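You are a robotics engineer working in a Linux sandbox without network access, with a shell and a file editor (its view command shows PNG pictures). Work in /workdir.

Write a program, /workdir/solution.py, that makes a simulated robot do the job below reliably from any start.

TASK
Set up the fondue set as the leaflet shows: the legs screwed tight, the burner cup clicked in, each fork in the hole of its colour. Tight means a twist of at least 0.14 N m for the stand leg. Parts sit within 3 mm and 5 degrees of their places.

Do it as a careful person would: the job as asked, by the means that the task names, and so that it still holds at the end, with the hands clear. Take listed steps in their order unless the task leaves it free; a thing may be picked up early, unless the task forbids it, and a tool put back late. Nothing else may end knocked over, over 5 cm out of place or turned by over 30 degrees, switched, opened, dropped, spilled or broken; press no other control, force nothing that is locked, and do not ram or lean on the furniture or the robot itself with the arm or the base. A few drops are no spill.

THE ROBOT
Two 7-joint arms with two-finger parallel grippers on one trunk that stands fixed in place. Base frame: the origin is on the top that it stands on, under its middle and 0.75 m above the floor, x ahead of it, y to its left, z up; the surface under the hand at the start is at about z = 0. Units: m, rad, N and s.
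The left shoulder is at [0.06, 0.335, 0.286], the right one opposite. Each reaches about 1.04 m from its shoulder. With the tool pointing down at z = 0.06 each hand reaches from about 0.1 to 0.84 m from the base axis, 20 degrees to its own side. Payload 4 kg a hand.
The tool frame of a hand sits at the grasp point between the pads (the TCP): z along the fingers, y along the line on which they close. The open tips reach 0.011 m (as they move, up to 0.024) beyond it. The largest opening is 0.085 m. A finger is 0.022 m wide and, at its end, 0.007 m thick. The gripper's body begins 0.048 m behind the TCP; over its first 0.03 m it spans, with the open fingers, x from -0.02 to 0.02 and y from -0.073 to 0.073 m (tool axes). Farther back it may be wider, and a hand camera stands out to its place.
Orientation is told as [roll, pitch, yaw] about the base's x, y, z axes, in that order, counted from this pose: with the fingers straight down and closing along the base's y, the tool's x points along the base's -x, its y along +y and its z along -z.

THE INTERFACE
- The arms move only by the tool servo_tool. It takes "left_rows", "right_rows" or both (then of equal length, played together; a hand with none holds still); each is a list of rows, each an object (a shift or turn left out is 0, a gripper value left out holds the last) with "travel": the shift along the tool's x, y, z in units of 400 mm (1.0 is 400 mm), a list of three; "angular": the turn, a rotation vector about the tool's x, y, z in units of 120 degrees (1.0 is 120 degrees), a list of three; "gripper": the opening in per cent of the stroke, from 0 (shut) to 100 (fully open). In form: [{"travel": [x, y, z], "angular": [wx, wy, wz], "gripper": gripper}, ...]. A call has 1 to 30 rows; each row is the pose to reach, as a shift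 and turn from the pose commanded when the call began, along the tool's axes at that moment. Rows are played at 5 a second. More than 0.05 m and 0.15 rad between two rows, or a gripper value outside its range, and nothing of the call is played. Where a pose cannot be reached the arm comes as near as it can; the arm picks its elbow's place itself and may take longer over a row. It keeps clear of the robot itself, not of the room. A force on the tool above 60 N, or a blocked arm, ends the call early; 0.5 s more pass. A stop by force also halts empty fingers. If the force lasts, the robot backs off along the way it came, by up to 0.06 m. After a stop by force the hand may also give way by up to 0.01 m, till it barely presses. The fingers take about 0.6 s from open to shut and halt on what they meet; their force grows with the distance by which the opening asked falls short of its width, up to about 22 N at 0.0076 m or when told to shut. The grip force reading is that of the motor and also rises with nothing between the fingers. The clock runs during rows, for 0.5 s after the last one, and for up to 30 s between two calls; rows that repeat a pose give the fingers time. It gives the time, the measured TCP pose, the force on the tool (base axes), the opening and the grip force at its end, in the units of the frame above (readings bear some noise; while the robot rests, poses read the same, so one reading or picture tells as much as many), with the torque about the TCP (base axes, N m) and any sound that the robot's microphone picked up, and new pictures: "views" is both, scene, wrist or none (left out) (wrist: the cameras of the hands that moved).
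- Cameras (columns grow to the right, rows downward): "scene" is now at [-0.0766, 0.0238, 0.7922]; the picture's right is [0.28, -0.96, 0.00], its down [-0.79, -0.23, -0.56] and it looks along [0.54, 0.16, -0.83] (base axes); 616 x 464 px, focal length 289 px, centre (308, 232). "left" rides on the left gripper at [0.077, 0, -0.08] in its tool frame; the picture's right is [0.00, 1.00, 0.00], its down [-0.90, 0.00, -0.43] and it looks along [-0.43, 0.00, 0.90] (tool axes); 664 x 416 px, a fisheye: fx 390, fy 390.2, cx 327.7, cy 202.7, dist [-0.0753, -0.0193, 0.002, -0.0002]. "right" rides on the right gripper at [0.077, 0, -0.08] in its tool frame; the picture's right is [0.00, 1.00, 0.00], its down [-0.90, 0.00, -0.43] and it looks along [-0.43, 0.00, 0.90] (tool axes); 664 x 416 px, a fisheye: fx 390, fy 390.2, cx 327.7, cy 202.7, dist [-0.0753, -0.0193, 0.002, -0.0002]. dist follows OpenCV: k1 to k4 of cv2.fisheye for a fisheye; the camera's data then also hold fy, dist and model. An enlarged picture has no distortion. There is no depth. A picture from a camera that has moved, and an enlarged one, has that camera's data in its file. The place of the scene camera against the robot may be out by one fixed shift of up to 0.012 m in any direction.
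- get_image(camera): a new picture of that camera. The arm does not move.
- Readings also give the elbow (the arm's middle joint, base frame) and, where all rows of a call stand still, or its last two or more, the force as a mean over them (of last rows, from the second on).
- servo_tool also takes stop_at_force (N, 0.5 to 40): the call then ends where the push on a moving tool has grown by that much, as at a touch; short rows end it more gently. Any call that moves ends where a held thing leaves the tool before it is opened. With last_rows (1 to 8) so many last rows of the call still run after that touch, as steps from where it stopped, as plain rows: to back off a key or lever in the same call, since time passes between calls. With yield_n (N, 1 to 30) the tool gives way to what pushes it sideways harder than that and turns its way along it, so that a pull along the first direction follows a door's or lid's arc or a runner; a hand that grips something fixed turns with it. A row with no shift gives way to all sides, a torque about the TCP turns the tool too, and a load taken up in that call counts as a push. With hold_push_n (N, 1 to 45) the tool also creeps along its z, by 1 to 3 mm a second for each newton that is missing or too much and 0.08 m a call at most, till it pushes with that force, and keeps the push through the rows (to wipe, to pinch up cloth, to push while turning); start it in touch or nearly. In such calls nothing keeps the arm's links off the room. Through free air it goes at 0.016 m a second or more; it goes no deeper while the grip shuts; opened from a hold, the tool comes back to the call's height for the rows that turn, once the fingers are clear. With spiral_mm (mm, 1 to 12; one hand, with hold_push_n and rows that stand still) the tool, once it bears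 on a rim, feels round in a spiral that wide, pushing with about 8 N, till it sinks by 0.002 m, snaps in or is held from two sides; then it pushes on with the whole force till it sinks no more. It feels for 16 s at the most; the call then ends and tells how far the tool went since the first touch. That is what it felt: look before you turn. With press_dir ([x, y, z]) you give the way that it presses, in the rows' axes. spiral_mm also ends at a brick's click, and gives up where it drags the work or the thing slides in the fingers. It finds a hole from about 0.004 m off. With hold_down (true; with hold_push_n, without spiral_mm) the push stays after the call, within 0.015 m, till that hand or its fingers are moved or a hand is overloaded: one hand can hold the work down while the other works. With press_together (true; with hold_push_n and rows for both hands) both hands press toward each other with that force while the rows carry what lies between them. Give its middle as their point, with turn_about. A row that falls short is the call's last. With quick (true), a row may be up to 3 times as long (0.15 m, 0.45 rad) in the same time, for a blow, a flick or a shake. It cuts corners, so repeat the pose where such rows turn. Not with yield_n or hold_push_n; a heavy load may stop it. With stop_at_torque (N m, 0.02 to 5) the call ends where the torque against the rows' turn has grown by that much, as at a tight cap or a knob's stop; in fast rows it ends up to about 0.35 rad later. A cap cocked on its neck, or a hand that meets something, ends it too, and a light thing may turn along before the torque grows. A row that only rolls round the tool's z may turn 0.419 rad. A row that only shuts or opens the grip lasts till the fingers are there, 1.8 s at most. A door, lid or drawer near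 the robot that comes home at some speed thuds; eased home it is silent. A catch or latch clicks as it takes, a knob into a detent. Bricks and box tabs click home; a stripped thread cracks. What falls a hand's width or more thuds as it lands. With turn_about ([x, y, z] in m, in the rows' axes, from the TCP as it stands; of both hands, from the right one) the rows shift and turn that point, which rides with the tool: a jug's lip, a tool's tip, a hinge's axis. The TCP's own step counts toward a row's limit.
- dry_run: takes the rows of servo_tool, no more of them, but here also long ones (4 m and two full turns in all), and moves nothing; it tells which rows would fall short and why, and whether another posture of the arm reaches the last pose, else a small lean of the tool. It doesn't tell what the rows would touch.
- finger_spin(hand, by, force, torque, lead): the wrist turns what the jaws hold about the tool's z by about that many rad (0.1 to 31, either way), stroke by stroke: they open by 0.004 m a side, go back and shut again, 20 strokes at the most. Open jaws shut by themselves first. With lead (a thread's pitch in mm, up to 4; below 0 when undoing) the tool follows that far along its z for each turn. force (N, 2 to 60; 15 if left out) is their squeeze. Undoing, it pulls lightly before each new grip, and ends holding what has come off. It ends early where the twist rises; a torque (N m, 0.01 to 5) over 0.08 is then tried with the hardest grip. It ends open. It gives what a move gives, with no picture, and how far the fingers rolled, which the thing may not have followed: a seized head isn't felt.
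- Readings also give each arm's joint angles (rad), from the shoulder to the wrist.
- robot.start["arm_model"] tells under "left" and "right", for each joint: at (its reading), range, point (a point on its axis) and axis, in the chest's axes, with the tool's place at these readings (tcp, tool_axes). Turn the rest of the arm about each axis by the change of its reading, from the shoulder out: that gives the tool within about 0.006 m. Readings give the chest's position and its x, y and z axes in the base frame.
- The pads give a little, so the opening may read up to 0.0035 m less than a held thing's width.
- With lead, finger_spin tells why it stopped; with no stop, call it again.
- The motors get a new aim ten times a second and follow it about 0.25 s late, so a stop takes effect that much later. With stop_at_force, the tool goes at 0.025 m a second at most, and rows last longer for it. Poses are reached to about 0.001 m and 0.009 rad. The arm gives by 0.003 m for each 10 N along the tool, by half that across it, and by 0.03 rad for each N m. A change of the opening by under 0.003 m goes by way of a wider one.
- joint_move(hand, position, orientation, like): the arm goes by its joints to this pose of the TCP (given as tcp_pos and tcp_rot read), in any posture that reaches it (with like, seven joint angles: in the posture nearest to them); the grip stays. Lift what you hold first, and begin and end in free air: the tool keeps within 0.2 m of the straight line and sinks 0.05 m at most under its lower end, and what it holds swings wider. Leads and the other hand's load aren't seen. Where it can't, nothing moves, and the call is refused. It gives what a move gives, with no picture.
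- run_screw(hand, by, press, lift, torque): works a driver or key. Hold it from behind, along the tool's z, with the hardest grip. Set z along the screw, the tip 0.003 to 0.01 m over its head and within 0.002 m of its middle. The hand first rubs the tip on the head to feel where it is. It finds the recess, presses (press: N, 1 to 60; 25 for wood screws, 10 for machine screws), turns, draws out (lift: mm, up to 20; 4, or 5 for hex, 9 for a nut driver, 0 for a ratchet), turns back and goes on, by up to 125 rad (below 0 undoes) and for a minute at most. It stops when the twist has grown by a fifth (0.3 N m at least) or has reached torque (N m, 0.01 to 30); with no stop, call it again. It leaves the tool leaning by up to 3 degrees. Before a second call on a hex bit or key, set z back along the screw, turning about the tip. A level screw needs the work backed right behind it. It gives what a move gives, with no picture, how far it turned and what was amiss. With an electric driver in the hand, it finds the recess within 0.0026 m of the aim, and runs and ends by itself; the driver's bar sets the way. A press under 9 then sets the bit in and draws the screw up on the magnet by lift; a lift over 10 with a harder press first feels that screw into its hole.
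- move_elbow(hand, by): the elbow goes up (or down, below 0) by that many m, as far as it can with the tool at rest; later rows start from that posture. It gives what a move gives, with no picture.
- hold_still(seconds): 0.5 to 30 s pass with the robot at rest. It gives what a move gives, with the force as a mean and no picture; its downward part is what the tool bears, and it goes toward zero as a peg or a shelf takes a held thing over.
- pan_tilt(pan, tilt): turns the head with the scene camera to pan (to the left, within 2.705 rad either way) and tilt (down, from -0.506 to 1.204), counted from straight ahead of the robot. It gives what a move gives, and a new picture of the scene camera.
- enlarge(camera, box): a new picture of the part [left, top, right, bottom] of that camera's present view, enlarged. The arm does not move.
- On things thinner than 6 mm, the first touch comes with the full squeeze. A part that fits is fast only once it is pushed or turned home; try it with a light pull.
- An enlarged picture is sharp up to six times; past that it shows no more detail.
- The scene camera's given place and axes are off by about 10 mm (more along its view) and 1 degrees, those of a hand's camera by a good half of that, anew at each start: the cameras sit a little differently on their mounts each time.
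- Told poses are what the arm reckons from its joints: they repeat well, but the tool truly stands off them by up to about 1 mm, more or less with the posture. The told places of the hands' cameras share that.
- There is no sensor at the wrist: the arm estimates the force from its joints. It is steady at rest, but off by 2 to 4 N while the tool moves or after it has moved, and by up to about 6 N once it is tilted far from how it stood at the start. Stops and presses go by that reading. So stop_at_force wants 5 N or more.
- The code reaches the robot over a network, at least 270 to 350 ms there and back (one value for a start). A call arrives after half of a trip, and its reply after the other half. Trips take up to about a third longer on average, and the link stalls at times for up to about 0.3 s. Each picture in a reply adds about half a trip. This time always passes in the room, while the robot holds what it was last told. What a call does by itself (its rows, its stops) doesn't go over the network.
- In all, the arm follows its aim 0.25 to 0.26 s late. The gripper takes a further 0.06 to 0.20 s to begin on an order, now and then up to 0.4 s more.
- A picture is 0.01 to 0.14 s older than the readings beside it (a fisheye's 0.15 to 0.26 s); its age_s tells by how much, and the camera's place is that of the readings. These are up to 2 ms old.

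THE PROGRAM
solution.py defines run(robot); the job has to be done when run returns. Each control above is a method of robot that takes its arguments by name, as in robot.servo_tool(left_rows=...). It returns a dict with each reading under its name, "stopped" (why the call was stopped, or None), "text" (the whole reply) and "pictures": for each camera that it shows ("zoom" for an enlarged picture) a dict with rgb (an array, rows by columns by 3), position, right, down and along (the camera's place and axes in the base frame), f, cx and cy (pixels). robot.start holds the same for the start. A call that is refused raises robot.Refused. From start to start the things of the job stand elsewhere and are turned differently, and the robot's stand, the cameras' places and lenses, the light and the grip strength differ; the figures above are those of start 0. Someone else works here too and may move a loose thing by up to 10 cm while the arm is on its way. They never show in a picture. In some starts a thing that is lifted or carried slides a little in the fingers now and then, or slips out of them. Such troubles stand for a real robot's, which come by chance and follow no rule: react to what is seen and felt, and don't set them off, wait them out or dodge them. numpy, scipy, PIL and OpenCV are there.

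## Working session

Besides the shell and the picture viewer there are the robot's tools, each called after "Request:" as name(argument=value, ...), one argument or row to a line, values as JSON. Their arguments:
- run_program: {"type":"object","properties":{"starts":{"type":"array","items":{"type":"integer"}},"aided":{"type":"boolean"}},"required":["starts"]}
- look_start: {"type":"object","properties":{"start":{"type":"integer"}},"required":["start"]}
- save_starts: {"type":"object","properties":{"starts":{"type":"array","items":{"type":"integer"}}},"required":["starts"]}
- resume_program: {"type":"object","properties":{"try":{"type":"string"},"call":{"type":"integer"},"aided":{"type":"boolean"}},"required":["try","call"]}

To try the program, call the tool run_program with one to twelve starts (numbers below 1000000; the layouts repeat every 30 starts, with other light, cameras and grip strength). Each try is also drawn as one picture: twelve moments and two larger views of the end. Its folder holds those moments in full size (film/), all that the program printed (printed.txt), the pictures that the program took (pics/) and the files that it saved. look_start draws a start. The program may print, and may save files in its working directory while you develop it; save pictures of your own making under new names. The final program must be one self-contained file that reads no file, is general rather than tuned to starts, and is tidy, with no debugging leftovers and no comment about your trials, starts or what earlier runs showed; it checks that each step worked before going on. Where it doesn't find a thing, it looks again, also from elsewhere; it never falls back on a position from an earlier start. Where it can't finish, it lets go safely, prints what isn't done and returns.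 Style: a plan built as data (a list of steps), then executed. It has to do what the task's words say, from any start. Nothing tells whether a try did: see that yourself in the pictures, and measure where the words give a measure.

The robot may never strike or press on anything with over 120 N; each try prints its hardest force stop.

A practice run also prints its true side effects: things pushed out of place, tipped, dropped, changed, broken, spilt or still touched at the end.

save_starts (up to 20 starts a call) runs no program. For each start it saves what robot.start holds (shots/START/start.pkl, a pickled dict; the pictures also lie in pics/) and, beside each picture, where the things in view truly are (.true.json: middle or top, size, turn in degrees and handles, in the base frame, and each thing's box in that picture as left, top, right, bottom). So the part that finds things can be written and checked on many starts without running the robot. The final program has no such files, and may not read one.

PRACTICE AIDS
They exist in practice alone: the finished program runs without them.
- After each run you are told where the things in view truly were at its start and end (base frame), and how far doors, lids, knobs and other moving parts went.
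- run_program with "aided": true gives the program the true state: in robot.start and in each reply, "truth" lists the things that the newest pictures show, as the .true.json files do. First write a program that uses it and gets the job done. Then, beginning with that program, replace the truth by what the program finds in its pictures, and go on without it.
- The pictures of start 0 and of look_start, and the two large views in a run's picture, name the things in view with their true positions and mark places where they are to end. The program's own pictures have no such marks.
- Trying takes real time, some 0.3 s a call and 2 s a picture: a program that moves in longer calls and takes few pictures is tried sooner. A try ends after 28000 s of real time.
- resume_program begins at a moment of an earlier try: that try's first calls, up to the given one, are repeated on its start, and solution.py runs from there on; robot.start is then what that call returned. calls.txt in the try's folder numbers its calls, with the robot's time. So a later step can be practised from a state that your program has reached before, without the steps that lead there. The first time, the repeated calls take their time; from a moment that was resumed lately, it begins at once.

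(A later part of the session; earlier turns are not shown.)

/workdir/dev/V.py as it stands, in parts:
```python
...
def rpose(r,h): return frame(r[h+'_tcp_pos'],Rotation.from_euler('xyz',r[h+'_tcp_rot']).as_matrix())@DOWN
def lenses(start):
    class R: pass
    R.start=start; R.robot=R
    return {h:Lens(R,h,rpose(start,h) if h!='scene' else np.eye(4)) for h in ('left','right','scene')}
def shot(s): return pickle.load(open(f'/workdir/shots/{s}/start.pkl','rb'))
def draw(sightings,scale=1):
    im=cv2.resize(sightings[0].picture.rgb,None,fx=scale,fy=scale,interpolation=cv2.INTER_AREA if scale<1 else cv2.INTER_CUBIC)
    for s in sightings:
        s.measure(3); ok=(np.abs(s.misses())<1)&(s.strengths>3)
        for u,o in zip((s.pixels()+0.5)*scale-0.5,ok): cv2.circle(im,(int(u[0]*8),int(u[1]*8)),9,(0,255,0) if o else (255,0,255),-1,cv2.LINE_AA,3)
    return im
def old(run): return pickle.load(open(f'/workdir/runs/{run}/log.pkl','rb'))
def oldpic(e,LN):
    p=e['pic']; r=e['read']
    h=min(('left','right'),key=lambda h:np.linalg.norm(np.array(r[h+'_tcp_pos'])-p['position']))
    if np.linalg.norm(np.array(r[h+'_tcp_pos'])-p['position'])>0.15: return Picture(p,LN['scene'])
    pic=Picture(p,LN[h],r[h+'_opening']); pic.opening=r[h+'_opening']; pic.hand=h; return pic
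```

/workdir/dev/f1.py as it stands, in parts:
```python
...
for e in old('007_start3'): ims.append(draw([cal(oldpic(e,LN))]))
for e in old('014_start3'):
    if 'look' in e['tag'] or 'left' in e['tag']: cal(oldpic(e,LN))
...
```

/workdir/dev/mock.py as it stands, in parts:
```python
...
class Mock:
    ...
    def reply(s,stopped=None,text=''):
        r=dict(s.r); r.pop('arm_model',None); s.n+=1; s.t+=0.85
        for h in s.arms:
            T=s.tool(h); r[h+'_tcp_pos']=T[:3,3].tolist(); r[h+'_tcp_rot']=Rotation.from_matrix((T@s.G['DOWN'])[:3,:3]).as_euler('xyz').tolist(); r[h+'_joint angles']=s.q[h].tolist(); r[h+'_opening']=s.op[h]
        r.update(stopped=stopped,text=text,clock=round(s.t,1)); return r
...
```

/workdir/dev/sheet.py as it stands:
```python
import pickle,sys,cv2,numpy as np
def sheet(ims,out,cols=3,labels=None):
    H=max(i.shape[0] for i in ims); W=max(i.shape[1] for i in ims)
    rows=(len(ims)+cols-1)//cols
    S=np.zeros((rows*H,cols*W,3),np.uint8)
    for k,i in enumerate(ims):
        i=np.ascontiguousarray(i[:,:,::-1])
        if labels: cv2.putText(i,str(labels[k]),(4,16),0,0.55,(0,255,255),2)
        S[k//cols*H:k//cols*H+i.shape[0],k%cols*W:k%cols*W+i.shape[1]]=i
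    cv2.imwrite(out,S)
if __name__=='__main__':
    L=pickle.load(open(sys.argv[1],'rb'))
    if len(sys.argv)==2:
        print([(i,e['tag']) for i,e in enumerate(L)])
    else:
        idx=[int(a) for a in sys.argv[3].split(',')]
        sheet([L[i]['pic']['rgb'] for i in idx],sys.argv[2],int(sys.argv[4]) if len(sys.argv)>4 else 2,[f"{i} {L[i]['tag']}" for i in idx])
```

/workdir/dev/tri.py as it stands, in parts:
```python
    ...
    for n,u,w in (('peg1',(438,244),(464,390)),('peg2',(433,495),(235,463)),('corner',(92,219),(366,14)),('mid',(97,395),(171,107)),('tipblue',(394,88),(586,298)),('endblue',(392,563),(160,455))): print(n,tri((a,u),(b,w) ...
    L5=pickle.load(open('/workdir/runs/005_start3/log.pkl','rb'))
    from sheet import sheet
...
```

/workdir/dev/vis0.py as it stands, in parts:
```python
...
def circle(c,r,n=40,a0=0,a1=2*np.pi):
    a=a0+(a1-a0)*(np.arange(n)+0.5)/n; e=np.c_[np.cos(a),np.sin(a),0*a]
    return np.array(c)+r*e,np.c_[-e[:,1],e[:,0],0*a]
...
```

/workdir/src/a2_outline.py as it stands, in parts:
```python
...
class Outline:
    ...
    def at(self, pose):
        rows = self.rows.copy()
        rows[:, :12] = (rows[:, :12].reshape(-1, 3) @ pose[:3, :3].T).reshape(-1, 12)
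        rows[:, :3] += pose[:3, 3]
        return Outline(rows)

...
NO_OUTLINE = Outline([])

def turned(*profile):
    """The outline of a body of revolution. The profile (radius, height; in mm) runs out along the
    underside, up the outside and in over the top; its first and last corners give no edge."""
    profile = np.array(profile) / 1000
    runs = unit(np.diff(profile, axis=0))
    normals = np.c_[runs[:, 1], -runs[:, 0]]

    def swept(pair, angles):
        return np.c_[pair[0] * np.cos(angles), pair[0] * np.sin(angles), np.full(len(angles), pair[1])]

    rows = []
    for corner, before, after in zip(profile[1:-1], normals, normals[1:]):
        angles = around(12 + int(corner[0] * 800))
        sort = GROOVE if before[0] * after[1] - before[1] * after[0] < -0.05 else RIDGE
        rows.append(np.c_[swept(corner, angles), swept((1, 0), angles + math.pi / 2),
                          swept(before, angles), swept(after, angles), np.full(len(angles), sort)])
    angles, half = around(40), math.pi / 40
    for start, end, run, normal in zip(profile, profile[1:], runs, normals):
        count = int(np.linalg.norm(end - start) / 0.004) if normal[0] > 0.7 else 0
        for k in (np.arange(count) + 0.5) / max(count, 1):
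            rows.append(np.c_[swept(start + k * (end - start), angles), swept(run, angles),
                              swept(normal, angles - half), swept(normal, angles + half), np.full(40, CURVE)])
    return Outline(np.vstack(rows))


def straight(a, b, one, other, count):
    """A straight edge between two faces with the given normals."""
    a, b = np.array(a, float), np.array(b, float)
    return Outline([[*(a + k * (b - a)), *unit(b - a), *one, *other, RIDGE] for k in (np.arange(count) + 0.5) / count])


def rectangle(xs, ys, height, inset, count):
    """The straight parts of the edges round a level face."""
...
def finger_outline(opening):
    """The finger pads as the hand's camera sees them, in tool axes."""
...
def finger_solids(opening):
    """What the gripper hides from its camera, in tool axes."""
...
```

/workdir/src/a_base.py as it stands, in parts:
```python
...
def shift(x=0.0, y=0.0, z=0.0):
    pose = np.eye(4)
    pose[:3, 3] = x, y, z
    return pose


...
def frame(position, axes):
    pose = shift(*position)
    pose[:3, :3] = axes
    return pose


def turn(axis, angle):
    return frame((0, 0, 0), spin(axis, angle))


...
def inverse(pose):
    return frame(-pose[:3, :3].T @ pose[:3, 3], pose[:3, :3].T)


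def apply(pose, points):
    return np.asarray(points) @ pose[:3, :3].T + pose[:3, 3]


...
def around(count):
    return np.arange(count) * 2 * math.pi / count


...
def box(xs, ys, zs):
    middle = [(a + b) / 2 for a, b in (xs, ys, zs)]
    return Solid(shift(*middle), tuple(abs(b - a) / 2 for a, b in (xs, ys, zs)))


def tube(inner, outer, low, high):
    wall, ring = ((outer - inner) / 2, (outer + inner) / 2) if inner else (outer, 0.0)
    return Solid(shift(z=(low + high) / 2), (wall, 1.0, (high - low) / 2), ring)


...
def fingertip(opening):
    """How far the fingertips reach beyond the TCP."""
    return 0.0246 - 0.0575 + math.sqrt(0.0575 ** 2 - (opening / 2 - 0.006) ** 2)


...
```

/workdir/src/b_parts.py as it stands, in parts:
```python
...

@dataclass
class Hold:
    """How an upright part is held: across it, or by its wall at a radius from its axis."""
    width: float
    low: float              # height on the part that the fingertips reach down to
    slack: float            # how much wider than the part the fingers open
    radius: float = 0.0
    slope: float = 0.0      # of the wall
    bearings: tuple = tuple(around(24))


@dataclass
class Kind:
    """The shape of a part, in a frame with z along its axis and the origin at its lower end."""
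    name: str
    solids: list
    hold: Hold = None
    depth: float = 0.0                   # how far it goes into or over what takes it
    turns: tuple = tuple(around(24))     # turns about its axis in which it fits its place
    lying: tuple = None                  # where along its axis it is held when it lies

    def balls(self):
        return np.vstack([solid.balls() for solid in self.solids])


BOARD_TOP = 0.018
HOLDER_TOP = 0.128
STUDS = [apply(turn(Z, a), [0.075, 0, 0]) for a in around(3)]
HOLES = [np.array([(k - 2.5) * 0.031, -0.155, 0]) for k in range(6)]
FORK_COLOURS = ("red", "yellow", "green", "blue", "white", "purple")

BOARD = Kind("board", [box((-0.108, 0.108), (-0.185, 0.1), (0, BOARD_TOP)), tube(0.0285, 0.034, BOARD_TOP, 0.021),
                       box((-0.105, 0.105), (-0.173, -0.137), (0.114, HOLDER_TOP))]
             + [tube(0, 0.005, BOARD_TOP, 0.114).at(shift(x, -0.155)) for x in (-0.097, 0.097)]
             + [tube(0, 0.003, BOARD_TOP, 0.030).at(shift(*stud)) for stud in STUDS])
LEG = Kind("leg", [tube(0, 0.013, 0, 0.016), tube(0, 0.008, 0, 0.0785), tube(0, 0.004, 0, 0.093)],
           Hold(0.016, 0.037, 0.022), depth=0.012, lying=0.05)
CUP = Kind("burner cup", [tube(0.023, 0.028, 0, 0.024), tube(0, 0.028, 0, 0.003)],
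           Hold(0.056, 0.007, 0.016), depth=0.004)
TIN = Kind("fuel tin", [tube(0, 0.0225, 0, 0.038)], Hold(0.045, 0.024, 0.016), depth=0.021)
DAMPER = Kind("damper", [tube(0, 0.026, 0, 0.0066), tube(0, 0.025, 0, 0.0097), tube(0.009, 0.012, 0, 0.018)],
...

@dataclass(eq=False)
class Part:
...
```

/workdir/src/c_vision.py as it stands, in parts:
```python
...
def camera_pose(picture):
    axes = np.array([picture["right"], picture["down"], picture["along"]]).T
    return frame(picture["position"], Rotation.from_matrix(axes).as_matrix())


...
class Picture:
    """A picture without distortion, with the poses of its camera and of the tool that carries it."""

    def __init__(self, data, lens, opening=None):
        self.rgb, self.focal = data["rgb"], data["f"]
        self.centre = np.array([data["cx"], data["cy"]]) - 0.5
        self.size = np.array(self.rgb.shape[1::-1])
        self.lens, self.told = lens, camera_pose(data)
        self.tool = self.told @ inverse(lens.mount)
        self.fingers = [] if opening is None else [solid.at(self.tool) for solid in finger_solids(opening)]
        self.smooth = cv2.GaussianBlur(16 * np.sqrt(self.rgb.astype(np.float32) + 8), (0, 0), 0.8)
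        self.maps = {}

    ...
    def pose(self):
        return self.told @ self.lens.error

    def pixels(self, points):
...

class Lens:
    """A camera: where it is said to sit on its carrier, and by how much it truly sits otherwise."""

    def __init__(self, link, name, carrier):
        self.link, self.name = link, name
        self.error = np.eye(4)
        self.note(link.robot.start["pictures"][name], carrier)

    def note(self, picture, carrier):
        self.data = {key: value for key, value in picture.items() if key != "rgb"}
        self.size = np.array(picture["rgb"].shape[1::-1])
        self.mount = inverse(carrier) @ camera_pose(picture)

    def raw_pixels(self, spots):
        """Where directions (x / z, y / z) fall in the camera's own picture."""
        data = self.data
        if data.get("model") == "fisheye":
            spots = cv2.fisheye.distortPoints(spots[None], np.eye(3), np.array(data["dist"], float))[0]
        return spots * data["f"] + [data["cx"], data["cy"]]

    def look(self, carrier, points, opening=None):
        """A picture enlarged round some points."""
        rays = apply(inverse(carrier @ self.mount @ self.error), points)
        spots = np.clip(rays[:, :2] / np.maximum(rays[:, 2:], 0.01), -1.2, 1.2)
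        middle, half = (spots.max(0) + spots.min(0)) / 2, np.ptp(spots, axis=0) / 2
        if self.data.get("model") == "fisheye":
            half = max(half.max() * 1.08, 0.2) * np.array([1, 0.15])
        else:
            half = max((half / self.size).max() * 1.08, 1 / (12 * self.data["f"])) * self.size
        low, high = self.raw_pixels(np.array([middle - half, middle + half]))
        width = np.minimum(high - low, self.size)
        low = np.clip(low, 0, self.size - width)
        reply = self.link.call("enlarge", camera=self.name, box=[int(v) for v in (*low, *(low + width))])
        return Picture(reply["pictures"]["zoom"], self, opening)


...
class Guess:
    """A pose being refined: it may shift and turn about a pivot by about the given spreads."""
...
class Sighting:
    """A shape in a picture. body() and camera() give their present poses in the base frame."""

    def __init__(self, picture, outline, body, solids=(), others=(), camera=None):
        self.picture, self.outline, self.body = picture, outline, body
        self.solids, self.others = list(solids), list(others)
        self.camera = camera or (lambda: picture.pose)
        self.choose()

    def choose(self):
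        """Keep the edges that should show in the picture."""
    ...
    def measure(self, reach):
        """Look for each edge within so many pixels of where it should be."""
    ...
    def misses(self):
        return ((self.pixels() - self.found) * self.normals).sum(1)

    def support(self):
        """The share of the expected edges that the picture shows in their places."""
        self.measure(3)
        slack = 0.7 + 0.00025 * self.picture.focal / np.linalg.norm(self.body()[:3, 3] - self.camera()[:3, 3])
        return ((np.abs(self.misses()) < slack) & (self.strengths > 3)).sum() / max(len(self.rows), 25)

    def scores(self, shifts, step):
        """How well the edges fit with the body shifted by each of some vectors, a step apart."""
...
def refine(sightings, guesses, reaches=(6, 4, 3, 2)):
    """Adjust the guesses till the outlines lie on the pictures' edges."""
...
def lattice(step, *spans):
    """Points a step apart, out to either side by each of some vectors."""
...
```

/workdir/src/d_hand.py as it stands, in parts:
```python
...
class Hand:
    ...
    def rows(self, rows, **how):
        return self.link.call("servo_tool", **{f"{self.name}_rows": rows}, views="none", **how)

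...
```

```bash
cd /workdir
python3 - <<'E'
import re
s=open('/workdir/src/b_parts.py').read()
a=s.index('@dataclass\nclass Kind'); b=s.index('@dataclass(eq=False)')
new='''@dataclass
class Kind:
    """The shape of a part, in a frame with z along its axis and the origin at its lower end."""
    name: str
    solids: list
    outline: Outline
    hold: Hold = None
    depth: float = 0.0                   # how far it goes into or over what takes it
    turns: tuple = tuple(around(24))     # turns about its axis in which it fits its place
    lying: float = None                  # where along its axis it is held when it lies

    def balls(self):
        return np.vstack([solid.balls() for solid in self.solids])


BOARD_TOP = 0.018
HOLDER_TOP = 0.128
STUDS = [apply(turn(Z, a), [0.075, 0, 0]) for a in around(3)]
HOLES = [np.array([(k - 2.5) * 0.031, -0.155, 0]) for k in range(6)]
FORK_COLOURS = ("red", "yellow", "green", "blue", "white", "purple")

BOARD = Kind(
    "board",
    [box((-0.108, 0.108), (-0.185, 0.1), (0, BOARD_TOP)), tube(0.0285, 0.034, BOARD_TOP, 0.021),
     box((-0.105, 0.105), (-0.173, -0.137), (0.114, HOLDER_TOP))]
    + [tube(0, 0.005, BOARD_TOP, 0.114).at(shift(x, -0.155)) for x in (-0.097, 0.097)]
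    + [tube(0, 0.003, BOARD_TOP, 0.030).at(shift(*stud)) for stud in STUDS],
    rectangle((-0.108, 0.108), (-0.185, 0.1), BOARD_TOP, 0.016, 20)
    + turned((40, 18), (34, 18), (34, 21), (28.5, 21), (28.5, 18), (20, 18))
    + repeated(turned((9, 18), (3, 18), (3, 29), (2, 30), (0, 30)), [shift(*stud) for stud in STUDS])
    + repeated(turned((20, 128), (13.6, 128), (5.8, 128), (5.8, 125)), [shift(*hole) for hole in HOLES]))
LEG = Kind(
    "leg", [tube(0, 0.013, 0, 0.016), tube(0, 0.008, 0, 0.0785), tube(0, 0.004, 0, 0.093)],
    turned((0, 0), (13, 0), (13, 16), (8, 16), (8, 78.5), (4, 78.5), (4, 88), (2.3, 93), (0, 93)),
    Hold(0.016, 0.037, 0.022), depth=0.012, lying=0.05)
CUP = Kind(
    "burner cup", [tube(0.023, 0.028, 0, 0.024), tube(0, 0.028, 0, 0.003)],
    turned((0, 0), (28, 0), (28, 24), (23, 24), (23, 4)),
    Hold(0.056, 0.007, 0.016), depth=0.004)
TIN = Kind(
    "fuel tin", [tube(0, 0.0225, 0, 0.038)],
    turned((0, 0), (22.5, 0), (22.5, 5), (22.5, 31), (22.5, 36.5), (21.2, 38), (15.75, 38), (0, 38)),
    Hold(0.045, 0.024, 0.016), depth=0.021)
DAMPER = Kind(
    "damper", [tube(0, 0.026, 0, 0.0066), tube(0, 0.025, 0, 0.0097), tube(0.009, 0.012, 0, 0.018)],
    turned((0, 0), (26, 0), (26, 6.6), (25, 9.7), (12, 9.7), (12, 18), (9, 18), (9, 9)),
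    Hold(0.052, 0.0018, 0.016), depth=0.006)
RING = Kind(
    "pot ring",
    [tube(0.04, 0.0465, 0, 0.016)]
    + [box((0.045, 0.068), (-0.007, 0.007), (0, 0.0055)).at(turn(Z, a)) for a in around(3)]
    + [tube(0.0049, 0.0105, 0, 0.0055).at(shift(*stud)) for stud in STUDS],
    turned((40, 3), (40, 0), (46.5, 0), (46.5, 16), (40, 16), (40, 13))
    + repeated(turned((4.9, 3), (4.9, 0), (10.5, 0), (10.5, 5.5), (4.9, 5.5), (4.9, 3)),
               [shift(*stud) for stud in STUDS]),
    Hold(0.0065, 0.002, 0.018, 0.0428, bearings=tuple(a + b for a in around(3) for b in (-0.8, -0.52, -0.25))),
    depth=0.015, turns=tuple(around(3)))
POT = Kind(
    "pot",
    [tube(0.0535, 0.058, 0.035, 0.0605), tube(0.051, 0.0555, 0.008, 0.035), tube(0, 0.053, 0.008, 0.012),
     tube(0, 0.039, 0, 0.012), box((0.058, 0.122), (-0.011, 0.011), (0.04, 0.058))],
    turned((39, 8), (53, 11), (58, 60.5), (54, 60.5), (50, 20)),
    Hold(0.004, 0.04, 0.02, 0.0553, 0.08), depth=0.008, turns=(0.0,))
CROCK = Kind(
    "crock",
    [tube(0.0496, 0.0535, 0.045, 0.0575), tube(0.05, 0.059, 0.046, 0.0495), tube(0.046, 0.051, 0.022, 0.046),
     tube(0.042, 0.047, 0, 0.022), tube(0, 0.044, 0, 0.005)],
    turned((50, 46), (59, 46), (59, 49), (53.5, 49), (53.5, 57.5), (49.6, 57.5), (49.6, 46)),
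    Hold(0.0094, 0.044, 0.016, 0.0541), depth=0.046)
LID = Kind(
    "lid", [tube(0, 0.054, 0, 0.011), tube(0, 0.006, 0, 0.025), tube(0, 0.012, 0.025, 0.037)],
    turned((48, 6), (54, 6), (54, 9), (12, 11)) + turned((6, 25), (12, 25), (12, 37), (0, 37)),
    Hold(0.024, 0.018, 0.02), depth=0.006)
FORK = Kind(
    "fork",
    [tube(0, 0.0037, 0, 0.022), tube(0, 0.0017, 0, 0.09), tube(0, 0.0045, 0.09, 0.101), tube(0, 0.0065, 0.101, 0.177)],
    turned((1.7, 22), (1.7, 82), (4.5, 90), (4.5, 101), (6.5, 101), (6.5, 177), (0, 177)),
    Hold(0.013, 0.125, 0.007), depth=0.101, lying=0.129)


'''
open('/workdir/src/b_parts.py','w').write(s[:a]+new+s[b:])
s=open('/workdir/src/a2_outline.py').read()
s=s.replace('''def straight(a, b''','''def repeated(outline, poses):
    return sum((outline.at(pose) for pose in poses), NO_OUTLINE)


def straight(a, b''')
open('/workdir/src/a2_outline.py','w').write(s)
s=open('/workdir/src/c_vision.py').read()
s=s.replace('''    """A picture without distortion, with the poses of its camera and of the tool that carries it."""

    def __init__(self, data, lens, opening=None):''','''    """A picture without distortion, with the pose of what carried its camera."""

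    def __init__(self, data, lens, carrier, opening=None):''')
s=s.replace('''        self.lens, self.told = lens, camera_pose(data)
        self.tool = self.told @ inverse(lens.mount)
        self.fingers = [] if opening is None else [solid.at(self.tool) for solid in finger_solids(opening)]
''','''        self.lens, self.carrier, self.opening = lens, carrier, opening
        self.fingers = [] if opening is None else [solid.at(carrier) for solid in finger_solids(opening)]
''')
s=s.replace('''        return self.told @ self.lens.error
''','''        return self.carrier @ self.lens.mount.pose
''')
a=s.index('class Lens:'); b=s.index('    def raw_pixels')
s=s[:a]+'''class Lens:
    """A camera, and where it sits on its carrier."""

    def __init__(self, link, name, carrier, spreads):
        self.link, self.name = link, name
        picture = link.robot.start["pictures"][name]
        self.data = {key: value for key, value in picture.items() if key != "rgb"}
        self.size = np.array(picture["rgb"].shape[1::-1])
        self.mount = Guess(inverse(carrier) @ camera_pose(picture), spreads)

'''+s[b:]
s=s.replace('inverse(carrier @ self.mount @ self.error)','inverse(carrier @ self.mount.pose)').replace('Picture(reply["pictures"]["zoom"], self, opening)','Picture(reply["pictures"]["zoom"], self, carrier, opening)')
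s=s.replace('''    def __init__(self, picture, outline, body, solids=(), others=(), camera=None):
        self.picture, self.outline, self.body = picture, outline, body
        self.solids, self.others = list(solids), list(others)
        self.camera = camera or (lambda: picture.pose)
        self.choose()
''','''    def __init__(self, picture, outline, body, solids=(), others=()):
        self.picture, self.outline, self.body = picture, outline, body
        self.solids, self.others = list(solids), list(others)
        self.choose()

    def camera(self):
        return self.picture.pose
''').replace("body() and camera() give their present poses in the base frame.","body() gives its present pose in the base frame.")
open('/workdir/src/c_vision.py','w').write(s)
s=open('/workdir/dev/V.py').read()
s=s.replace("Lens(R,h,rpose(start,h) if h!='scene' else np.eye(4))","Lens(R,h,rpose(start,h) if h!='scene' else camera_pose(start['pictures']['scene']),[.005]*3+[.01]*3)")
s=s.replace("def oldpic(e,LN):","def oldpic(e,LN,told=False):").replace("return Picture(p,LN['scene'])","return Picture(p,LN['scene'],camera_pose(p))")
s=s.replace("pic=Picture(p,LN[h],r[h+'_opening']); pic.opening=r[h+'_opening'];","pic=Picture(p,LN[h],camera_pose(p)@inverse(LN[h].mount.pivot@LN[h].mount.rest) if told else rpose(r,h),r[h+'_opening']);")
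open('/workdir/dev/V.py','w').write(s)
E
cd dev && cat > g1.py <<'E'
from V import *
L=old('006_start3'); L7=old('007_start3')
def fing(pic): return Sighting(pic,finger_outline(pic.opening),lambda:pic.carrier)
for told in (False,True):
    LN=lenses(shot(3)); S=[]
    B=Guess(shift(.3943,-.1604),[.01,.01,0,0,0,.05])
    for h in ('left','right'):
        pics=[p for p in (oldpic(e,LN) for e in L7[:8]) if p.hand==h]; pic=pics[0]; s=fing(pic)
        sh=lattice(.0012,.009*X,.009*Y,.009*Z); sc=s.scores(sh@pic.carrier[:3,:3].T,.0012); LN[h].mount.values[:3]=-sh[sc.argmax()]
        F=[fing(p) for p in pics]; refine(F,[LN[h].mount],(6,6,4,3,2,2)); print(h,[(p.opening,int(p.focal)) for p in pics],LN[h].mount.values*1000,[round(s.support(),2) for s in F])
    pics=[oldpic(L[i],LN,told) for i in (1,3,5,7,9,11,23,25,27,29)]
    each=[]
    for p in pics:
        b=Guess(B.pose,[.01,.01,.01,0,0,.05]); s=Sighting(p,BOARD.outline,lambda:b.pose,BOARD.solids,p.fingers); refine([s],[b],(12,8,6,4,3,2)); print(p.hand,int(p.focal),b.values*1000,round(s.support(),2),len(s.rows))
    S=[Sighting(p,BOARD.outline,lambda:B.pose,BOARD.solids,p.fingers) for p in pics]
    refine(S,[B,LN['left'].mount,LN['right'].mount],(12,8,6,4,3,2)); print('joint',B.values*1000,LN['left'].mount.values*1000,LN['right'].mount.values*1000,[round(s.support(),2) for s in S])
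    for p in pics:
        b=Guess(B.pose,[.01,.01,.01,0,0,.05]); s=Sighting(p,BOARD.outline,lambda:b.pose,BOARD.solids,p.fingers); refine([s],[b],(6,4,3,2)); print('  ',p.hand,int(p.focal),b.values*1000,round(s.support(),2),len(s.rows))
sheet([draw([s]) for s in (S[1],S[3],S[5],S[7])],'../v/a.png',2)
E
python3 g1.py
```

```text
left [(0.0853, 864), (0.0853, 826), (0.0428, 813), (0.0108, 813)] [ 0.66 -1.92  0.87  1.33 -2.32 -3.  ] [np.float64(0.98), np.float64(0.9), np.float64(0.99), np.float64(1.0)]
right [(0.0853, 864), (0.0853, 826), (0.0428, 813), (0.0097, 813)] [ 3.3  -3.69  4.6   6.58 -5.96  3.49] [np.float64(1.0), np.float64(1.0), np.float64(1.0), np.float64(0.95)]
right 642 [ 1.03 -0.46 -0.53  0.    0.   -2.1 ] 0.81 423
right 640 [ 1.12  0.   -0.15  0.    0.   -1.14] 0.76 465
right 642 [ 0.87 -1.12 -0.35  0.    0.   -1.01] 0.72 430
right 642 [ 1.48 -0.25 -1.73  0.    0.   -0.04] 0.71 284
right 595 [ 0.6   0.05 -1.37  0.    0.   -3.88] 0.71 220
right 674 [ 0.94  0.31 -0.01  0.    0.   -1.88] 0.62 236
left 640 [ 1.66  1.48 -0.48  0.    0.   -2.08] 0.76 457
left 640 [ 2.92  0.96 -0.44  0.    0.    0.93] 0.68 281
left 592 [ 1.53  0.5  -1.31  0.    0.   -0.13] 0.74 223
left 669 [ 1.54  0.97 -0.54  0.    0.   -2.34] 0.64 236
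joint [ 0.15 -0.13  0.    0.    0.    3.54] [ 1.03 -2.95 -0.13  0.74  4.4  -6.07] [ 3.52 -4.46  4.42  4.89 -4.39 -1.81] [np.float64(0.78), np.float64(0.77), np.float64(0.71), np.float64(0.63), np.float64(0.7), np.float64(0.59), np.float64(0.8), np.float64(0.68), np.float64(0.68), np.float64(0.6)]
   right 642 [-0.07  0.07 -0.09  0.    0.   -0.47] 0.8 421
   right 640 [-0.11 -0.04 -0.01  0.    0.    1.19] 0.8 465
   right 642 [ 0.15 -0.14 -0.03  0.    0.   -0.55] 0.7 430
   right 642 [ 0.55  0.36 -2.12  0.    0.    1.62] 0.7 284
   right 595 [ 0.02 -0.   -0.1   0.    0.   -0.58] 0.69 219
   right 674 [ 0.28  0.36 -0.12  0.    0.   -0.13] 0.62 236
   left 640 [ 0.04 -0.03 -0.13  0.    0.    0.06] 0.78 458
   left 640 [ 0.35  0.55 -1.49  0.    0.    1.  ] 0.73 281
   left 592 [ 0.04 -0.01 -1.53  0.    0.   -1.83] 0.77 224
   left 669 [-0.08  0.02 -0.03  0.    0.   -1.55] 0.6 235
left [(0.0853, 864), (0.0853, 826), (0.0428, 813), (0.0108, 813)] [ 0.66 -1.92  0.87  1.33 -2.32 -3.  ] [np.float64(0.98), np.float64(0.9), np.float64(0.99), np.float64(1.0)]
right [(0.0853, 864), (0.0853, 826), (0.0428, 813), (0.0097, 813)] [ 3.3  -3.69  4.6   6.58 -5.96  3.49] [np.float64(1.0), np.float64(1.0), np.float64(1.0), np.float64(0.95)]
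right 642 [ 1.21 -0.68 -0.53  0.    0.   -2.73] 0.81 423
right 640 [ 1.14  0.42 -0.16  0.    0.   -1.98] 0.77 465
right 642 [ 0.85 -1.33 -0.38  0.    0.   -1.72] 0.73 430
right 642 [ 1.46 -0.47 -1.74  0.    0.   -0.51] 0.73 284
right 595 [ 0.47 -0.32 -1.64  0.    0.   -3.44] 0.7 220
right 674 [ 0.75  0.24 -0.37  0.    0.   -0.39] 0.62 236
left 640 [ 1.84  0.74 -0.69  0.    0.   -2.73] 0.77 457
left 640 [ 2.76  1.13 -0.49  0.    0.    0.08] 0.68 281
left 592 [ 1.48  0.54 -1.22  0.    0.   -1.66] 0.74 223
left 669 [ 1.13  0.7  -0.83  0.    0.   -1.87] 0.64 235
joint [-0.47 -0.12  0.    0.    0.    6.87] [ 1.32 -2.77  0.2   0.27  2.26 -9.42] [ 3.59 -4.28  3.89  6.61 -1.92 -4.41] [np.float64(0.78), np.float64(0.79), np.float64(0.73), np.float64(0.64), np.float64(0.7), np.float64(0.64), np.float64(0.75), np.float64(0.53), np.float64(0.53), np.float64(0.57)]
   right 642 [-0.11 -0.11  0.26  0.    0.   -0.3 ] 0.78 421
   right 640 [-0.14  0.04  0.09  0.    0.    0.65] 0.79 465
   right 642 [ 0.05  0.15  0.3   0.    0.   -0.31] 0.7 429
   right 642 [ 0.26  0.04 -2.1   0.    0.    0.97] 0.71 284
   right 595 [ 0.08 -0.29  0.09  0.    0.   -0.59] 0.69 219
   right 674 [ 0.19  0.21 -0.31  0.    0.    1.16] 0.62 236
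   left 640 [ 0.35 -0.11 -0.33  0.    0.   -1.37] 0.77 457
   left 640 [ 0.63  1.37 -0.21  0.    0.   -8.  ] 0.75 280
   left 592 [ 0.62  0.57 -1.11  0.    0.   -3.14] 0.79 223
   left 669 [ 0.03  0.32 -0.37  0.    0.   -1.4 ] 0.61 235
```

View /workdir/v/a.png

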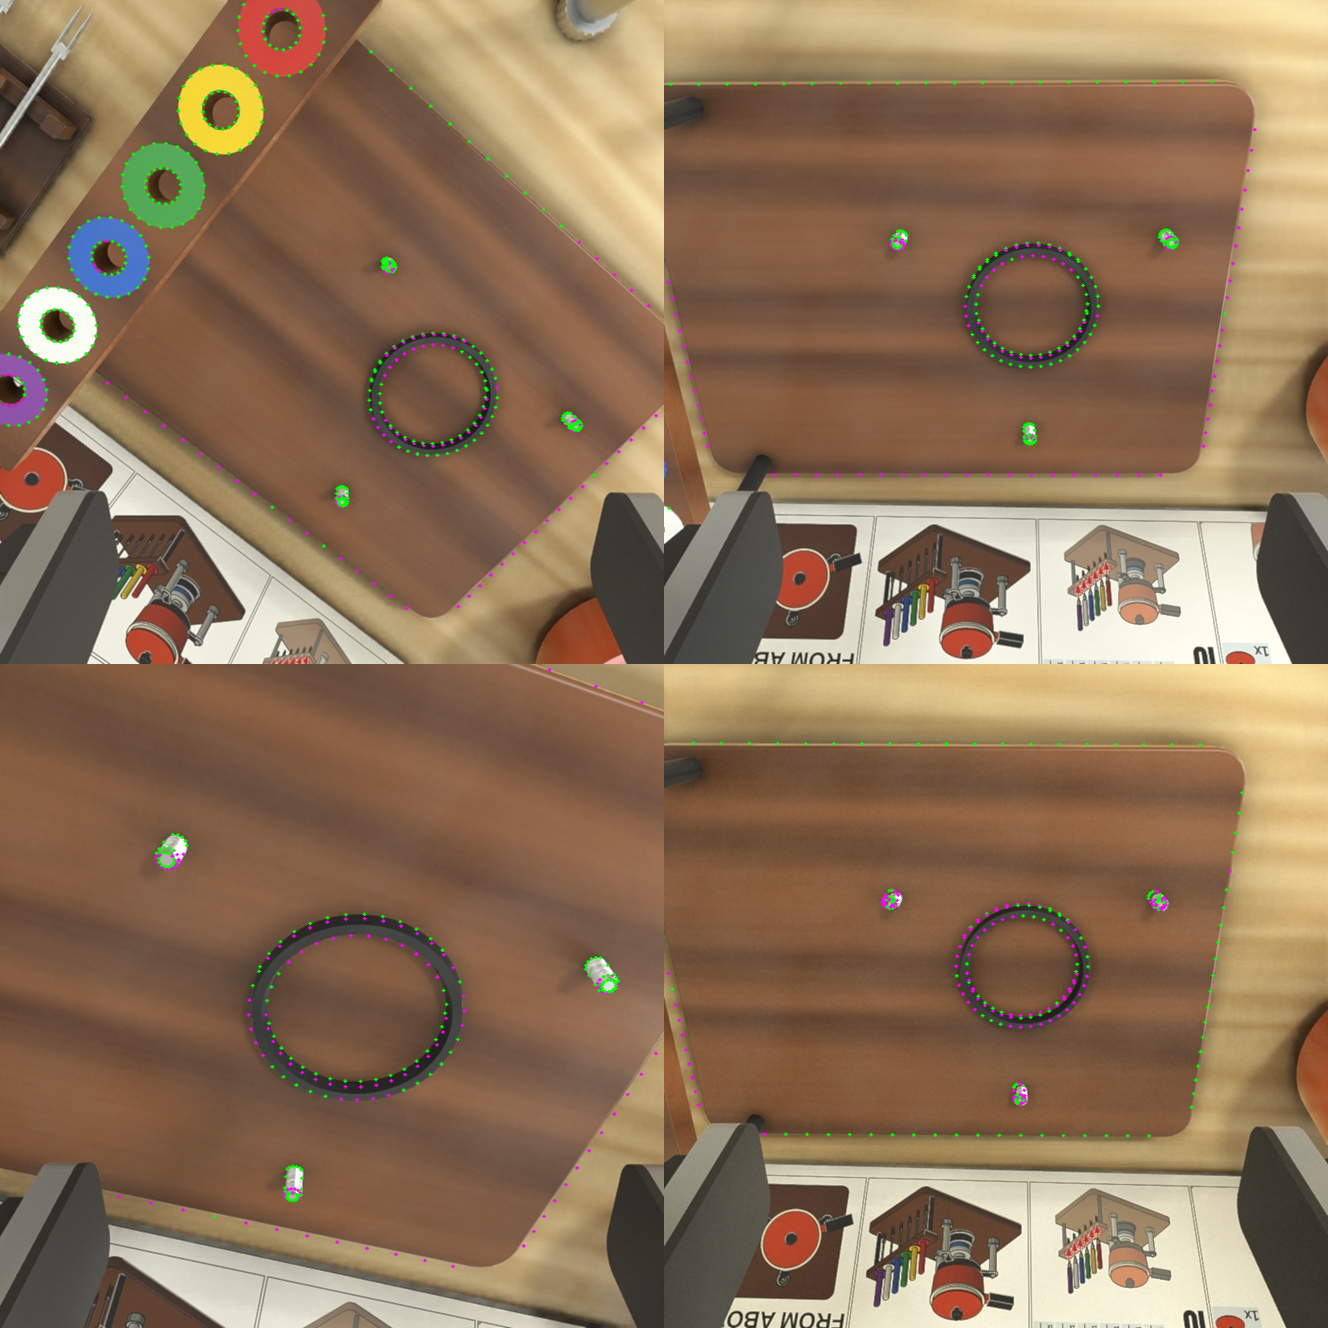

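```bash
cd /workdir/dev && cat > tune.py <<'E'
from V import *
class Dims:
    def __init__(s,build,spread=1.5,**d):
        s.names=list(d); s.base=np.array(list(d.values()),float); s.values=np.zeros(len(d)); s.spreads=np.full(len(d),spread*1e-3); s.build=build; s.cache={}
    def now(s): return dict(zip(s.names,s.base+s.values*1000))
    def outline(s):
        k=s.values.tobytes()
        if k not in s.cache:
            o=s.build(**s.now()); o.rows[:,12]+=np.arange(len(o.rows))*1e-5+1e-6; s.cache={k:o}
        return s.cache[k]
    def show(s): print('   ',' '.join('%s=%.2f'%kv for kv in s.now().items()))
_turned=turned
class PS(Sighting):
    def __init__(s,pic,dims,body,solids=(),others=()):
        s.dims=dims; Sighting.__init__(s,pic,dims.outline(),body,solids,others)
    def choose(s):
        s.idx=None; s.outline=s.dims.outline(); Sighting.choose(s); s.idx=((s.rows[:,12]%1)/1e-5).astype(int); s.n=len(s.outline.rows); s.r0=s.rows
    def pixels(s,along=0.0):
        if s.idx is not None:
            o=s.dims.outline()
            if len(o.rows)==s.n: s.rows=o.rows[s.idx]
        return Sighting.pixels(s,along)
# fixed counts so that the rows keep their places
import V
src=open('/workdir/src/a2_outline.py').read()
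src=src[src.index('def turned'):src.index('def repeated')].replace('12 + int(corner[0] * 800)','48').replace('int(np.linalg.norm(end - start) / 0.004) if normal[0] > 0.7 else 0','6 if normal[0] > 0.8 and abs(end[1]-start[1])>0.0042 else 0')
exec(src)
def crop(s,size=480,margin=25):
    u=s.pixels(); lo=u.min(0)-margin; hi=u.max(0)+margin; k=size/(hi-lo).max(); c=(lo+hi)/2
    M=np.array([[k,0,size/2-k*c[0]],[0,k,size/2-k*c[1]]]); im=cv2.warpAffine(s.picture.rgb,M,(size,size),flags=cv2.INTER_CUBIC)
    s.measure(3); ok=(np.abs(s.misses())<1)&(s.strengths>3)
    for p,o in zip(u@M[:,:2].T+M[:,2],ok): cv2.circle(im,(int(p[0]*8),int(p[1]*8)),8,(0,255,0) if o else (255,0,255),-1,cv2.LINE_AA,3)
    return im
E
cat > g2.py <<'E'
from tune import *
L=old('006_start3'); L7=old('007_start3'); L5=old('005_start3')
LN=lenses(shot(3)); M=[LN['left'].mount,LN['right'].mount]
M[0].values[:]=np.array([1.03,-2.95,-0.13,0.74,4.4,-6.07])/1000; M[1].values[:]=np.array([3.52,-4.46,4.42,4.89,-4.39,-1.81])/1000
B=Guess(shift(.3943,-.1604),[.01,.01,0,0,0,.05])
def board(xe,y0,y1,ze,ro,ro2,ri,ri2,zr,sr,sz,st,sz2,dr,hr,hz,hy,hp,R):
    return (rectangle((-xe/1e3,xe/1e3),(y0/1e3,y1/1e3),ze/1e3,0.016,20)+turned((40,18),(ro,18),(ro2,zr),(ri2,zr),(ri,18),(20,18))
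     +repeated(turned((9,18),(sr,18),(sr,sz),(st,sz2),(0,sz2)),[shift(*apply(turn(Z,a),[R/1e3,0,0])) for a in around(3)])
     +repeated(turned((20,hz),(dr,hz),(hr,hz),(hr,125)),[shift((k-2.5)*hp/1e3,hy/1e3) for k in range(6)]))
D=Dims(board,xe=107,y0=-184,y1=99,ze=17,ro=34,ro2=34,ri=28.5,ri2=28.5,zr=22,sr=3,sz=29,st=2,sz2=30,dr=13.6,hr=5.8,hz=128,hy=-155,hp=31,R=75)
pics=[oldpic(L[i],LN) for i in (1,3,5,7,9,11,23,25,27,29)]
S=[PS(p,D,lambda:B.pose,BOARD.solids,p.fingers) for p in pics]
for _ in range(2): refine(S,[B,*M,D],(5,4,3,2,2)); D.show(); print(B.values*1000,M[0].values*1000,M[1].values*1000,[round(float(s.support()),2) for s in S])
pickle.dump([m.values for m in M],open('m3.pkl','wb'))
ims=[crop(S[1],640),crop(S[4],640),crop(S[9],640)]
def fo(op):
    def f(seam,thick,nx,nz,tip,length,w,w2):
        t=fingertip(op)+tip/1e3; root=t-length/1e3; edges=[]; w/=1e3; w2/=1e3
        for side in (-1,1):
            face,sm,back=(side*(op/2+d) for d in (0,seam/1e3,thick/1e3))
            edges+=[straight((w,y,root+0.002),(w,y,t-0.006),X,X,14) for y in (sm,back)]
            edges+=[straight((-w2,face,root+0.002),(-w2,face,t-0.006),-side*Y,-X,14),straight((w,sm+side*.0008,root),(w,back-side*.0008,root),X,X,6),straight((.009,face,root),(-.009,face,root),-side*Y,-side*Y,8),straight((nx/1e3,sm,t-nz/1e3),(nx/1e3,back,t-nz/1e3),X,X,6)]
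        return sum(edges,NO_OUTLINE)
    return f
F=[oldpic(e,LN) for e in L7[:8]]+[oldpic(e,LN) for e in old('014_start3') if 'look' in e['tag']]
for p in F:
    g=Guess(np.eye(4),[.005]*3+[.01]*3); 
    s=Sighting(p,finger_outline(p.opening),lambda:p.carrier@g.pose); refine([s],[g],(6,4,3,2)); print(p.hand,p.opening,int(p.focal),g.values*1000,round(s.support(),2))
    if len(ims)<6 and p.hand=='right': g.values[:]=0; ims.append(crop(s,640))
sheet(ims,'../v/a.png',3)
E
python3 g2.py
```

```text
    xe=107.88 y0=-184.96 y1=98.91 ze=16.64 ro=33.91 ro2=34.13 ri=28.59 ri2=28.58 zr=18.09 sr=3.09 sz=26.73 st=1.95 sz2=29.98 dr=13.66 hr=5.95 hz=128.13 hy=-155.37 hp=31.10 R=75.23
[0.18 0.01 0.   0.   0.   3.34] [ 0.66 -1.8  -0.81  5.55  7.63 -5.22] [ 3.64 -3.92  3.66  6.76 -3.22 -0.96] [0.9, 0.9, 0.82, 0.86, 0.88, 0.84, 0.89, 0.84, 0.88, 0.9]
    xe=107.50 y0=-184.63 y1=98.64 ze=17.46 ro=34.12 ro2=34.21 ri=28.61 ri2=28.52 zr=18.90 sr=3.00 sz=28.15 st=1.95 sz2=30.16 dr=13.66 hr=5.93 hz=128.42 hy=-155.43 hp=31.11 R=75.26
[0.22 0.07 0.   0.   0.   2.39] [ 0.71 -1.75 -1.1   5.19  7.7  -4.22] [ 3.8  -4.02  3.37  6.01 -3.41 -0.39] [0.9, 0.9, 0.81, 0.82, 0.87, 0.81, 0.9, 0.83, 0.87, 0.79]
left 0.0853 864 [ 0.69 -0.21 -0.62  0.26  0.19 -8.39] 0.76
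left 0.0853 826 [ 0.63  0.34 -0.08  0.76  0.22  7.42] 0.77
left 0.0428 813 [ 0.67 -0.03 -1.17  1.03  5.29 -3.05] 0.99
left 0.0108 813 [ 0.65 -0.06 -0.97  1.98  9.82 -0.93] 1.0
right 0.0853 864 [ 0.47 -0.15 -0.33 -0.66 -0.18 -7.99] 0.77
right 0.0853 826 [ 1.32 -0.33 -1.48  1.57  5.02 -4.05] 1.0
right 0.0428 813 [ 0.7   0.02 -1.01 -0.37  0.49 -4.14] 1.0
right 0.0097 813 [ 0.8  -0.03 -0.78  2.12 11.78 -1.47] 1.0
right 0.072 443 [ 0.65  0.04 -0.96  0.11  3.16 -3.53] 1.0
left 0.0608 443 [ 0.99  0.   -1.59  1.01  5.24 -2.85] 1.0
right 0.0612 443 [ 0.77  0.04 -1.14  0.92  1.2  -1.87] 0.94
right 0.0685 443 [ 0.62  0.02 -0.92 -0.3   3.54 -4.61] 1.0
right 0.0239 443 [ 1.46  0.04 -1.71 -0.98 -0.52 -4.01] 0.99
```

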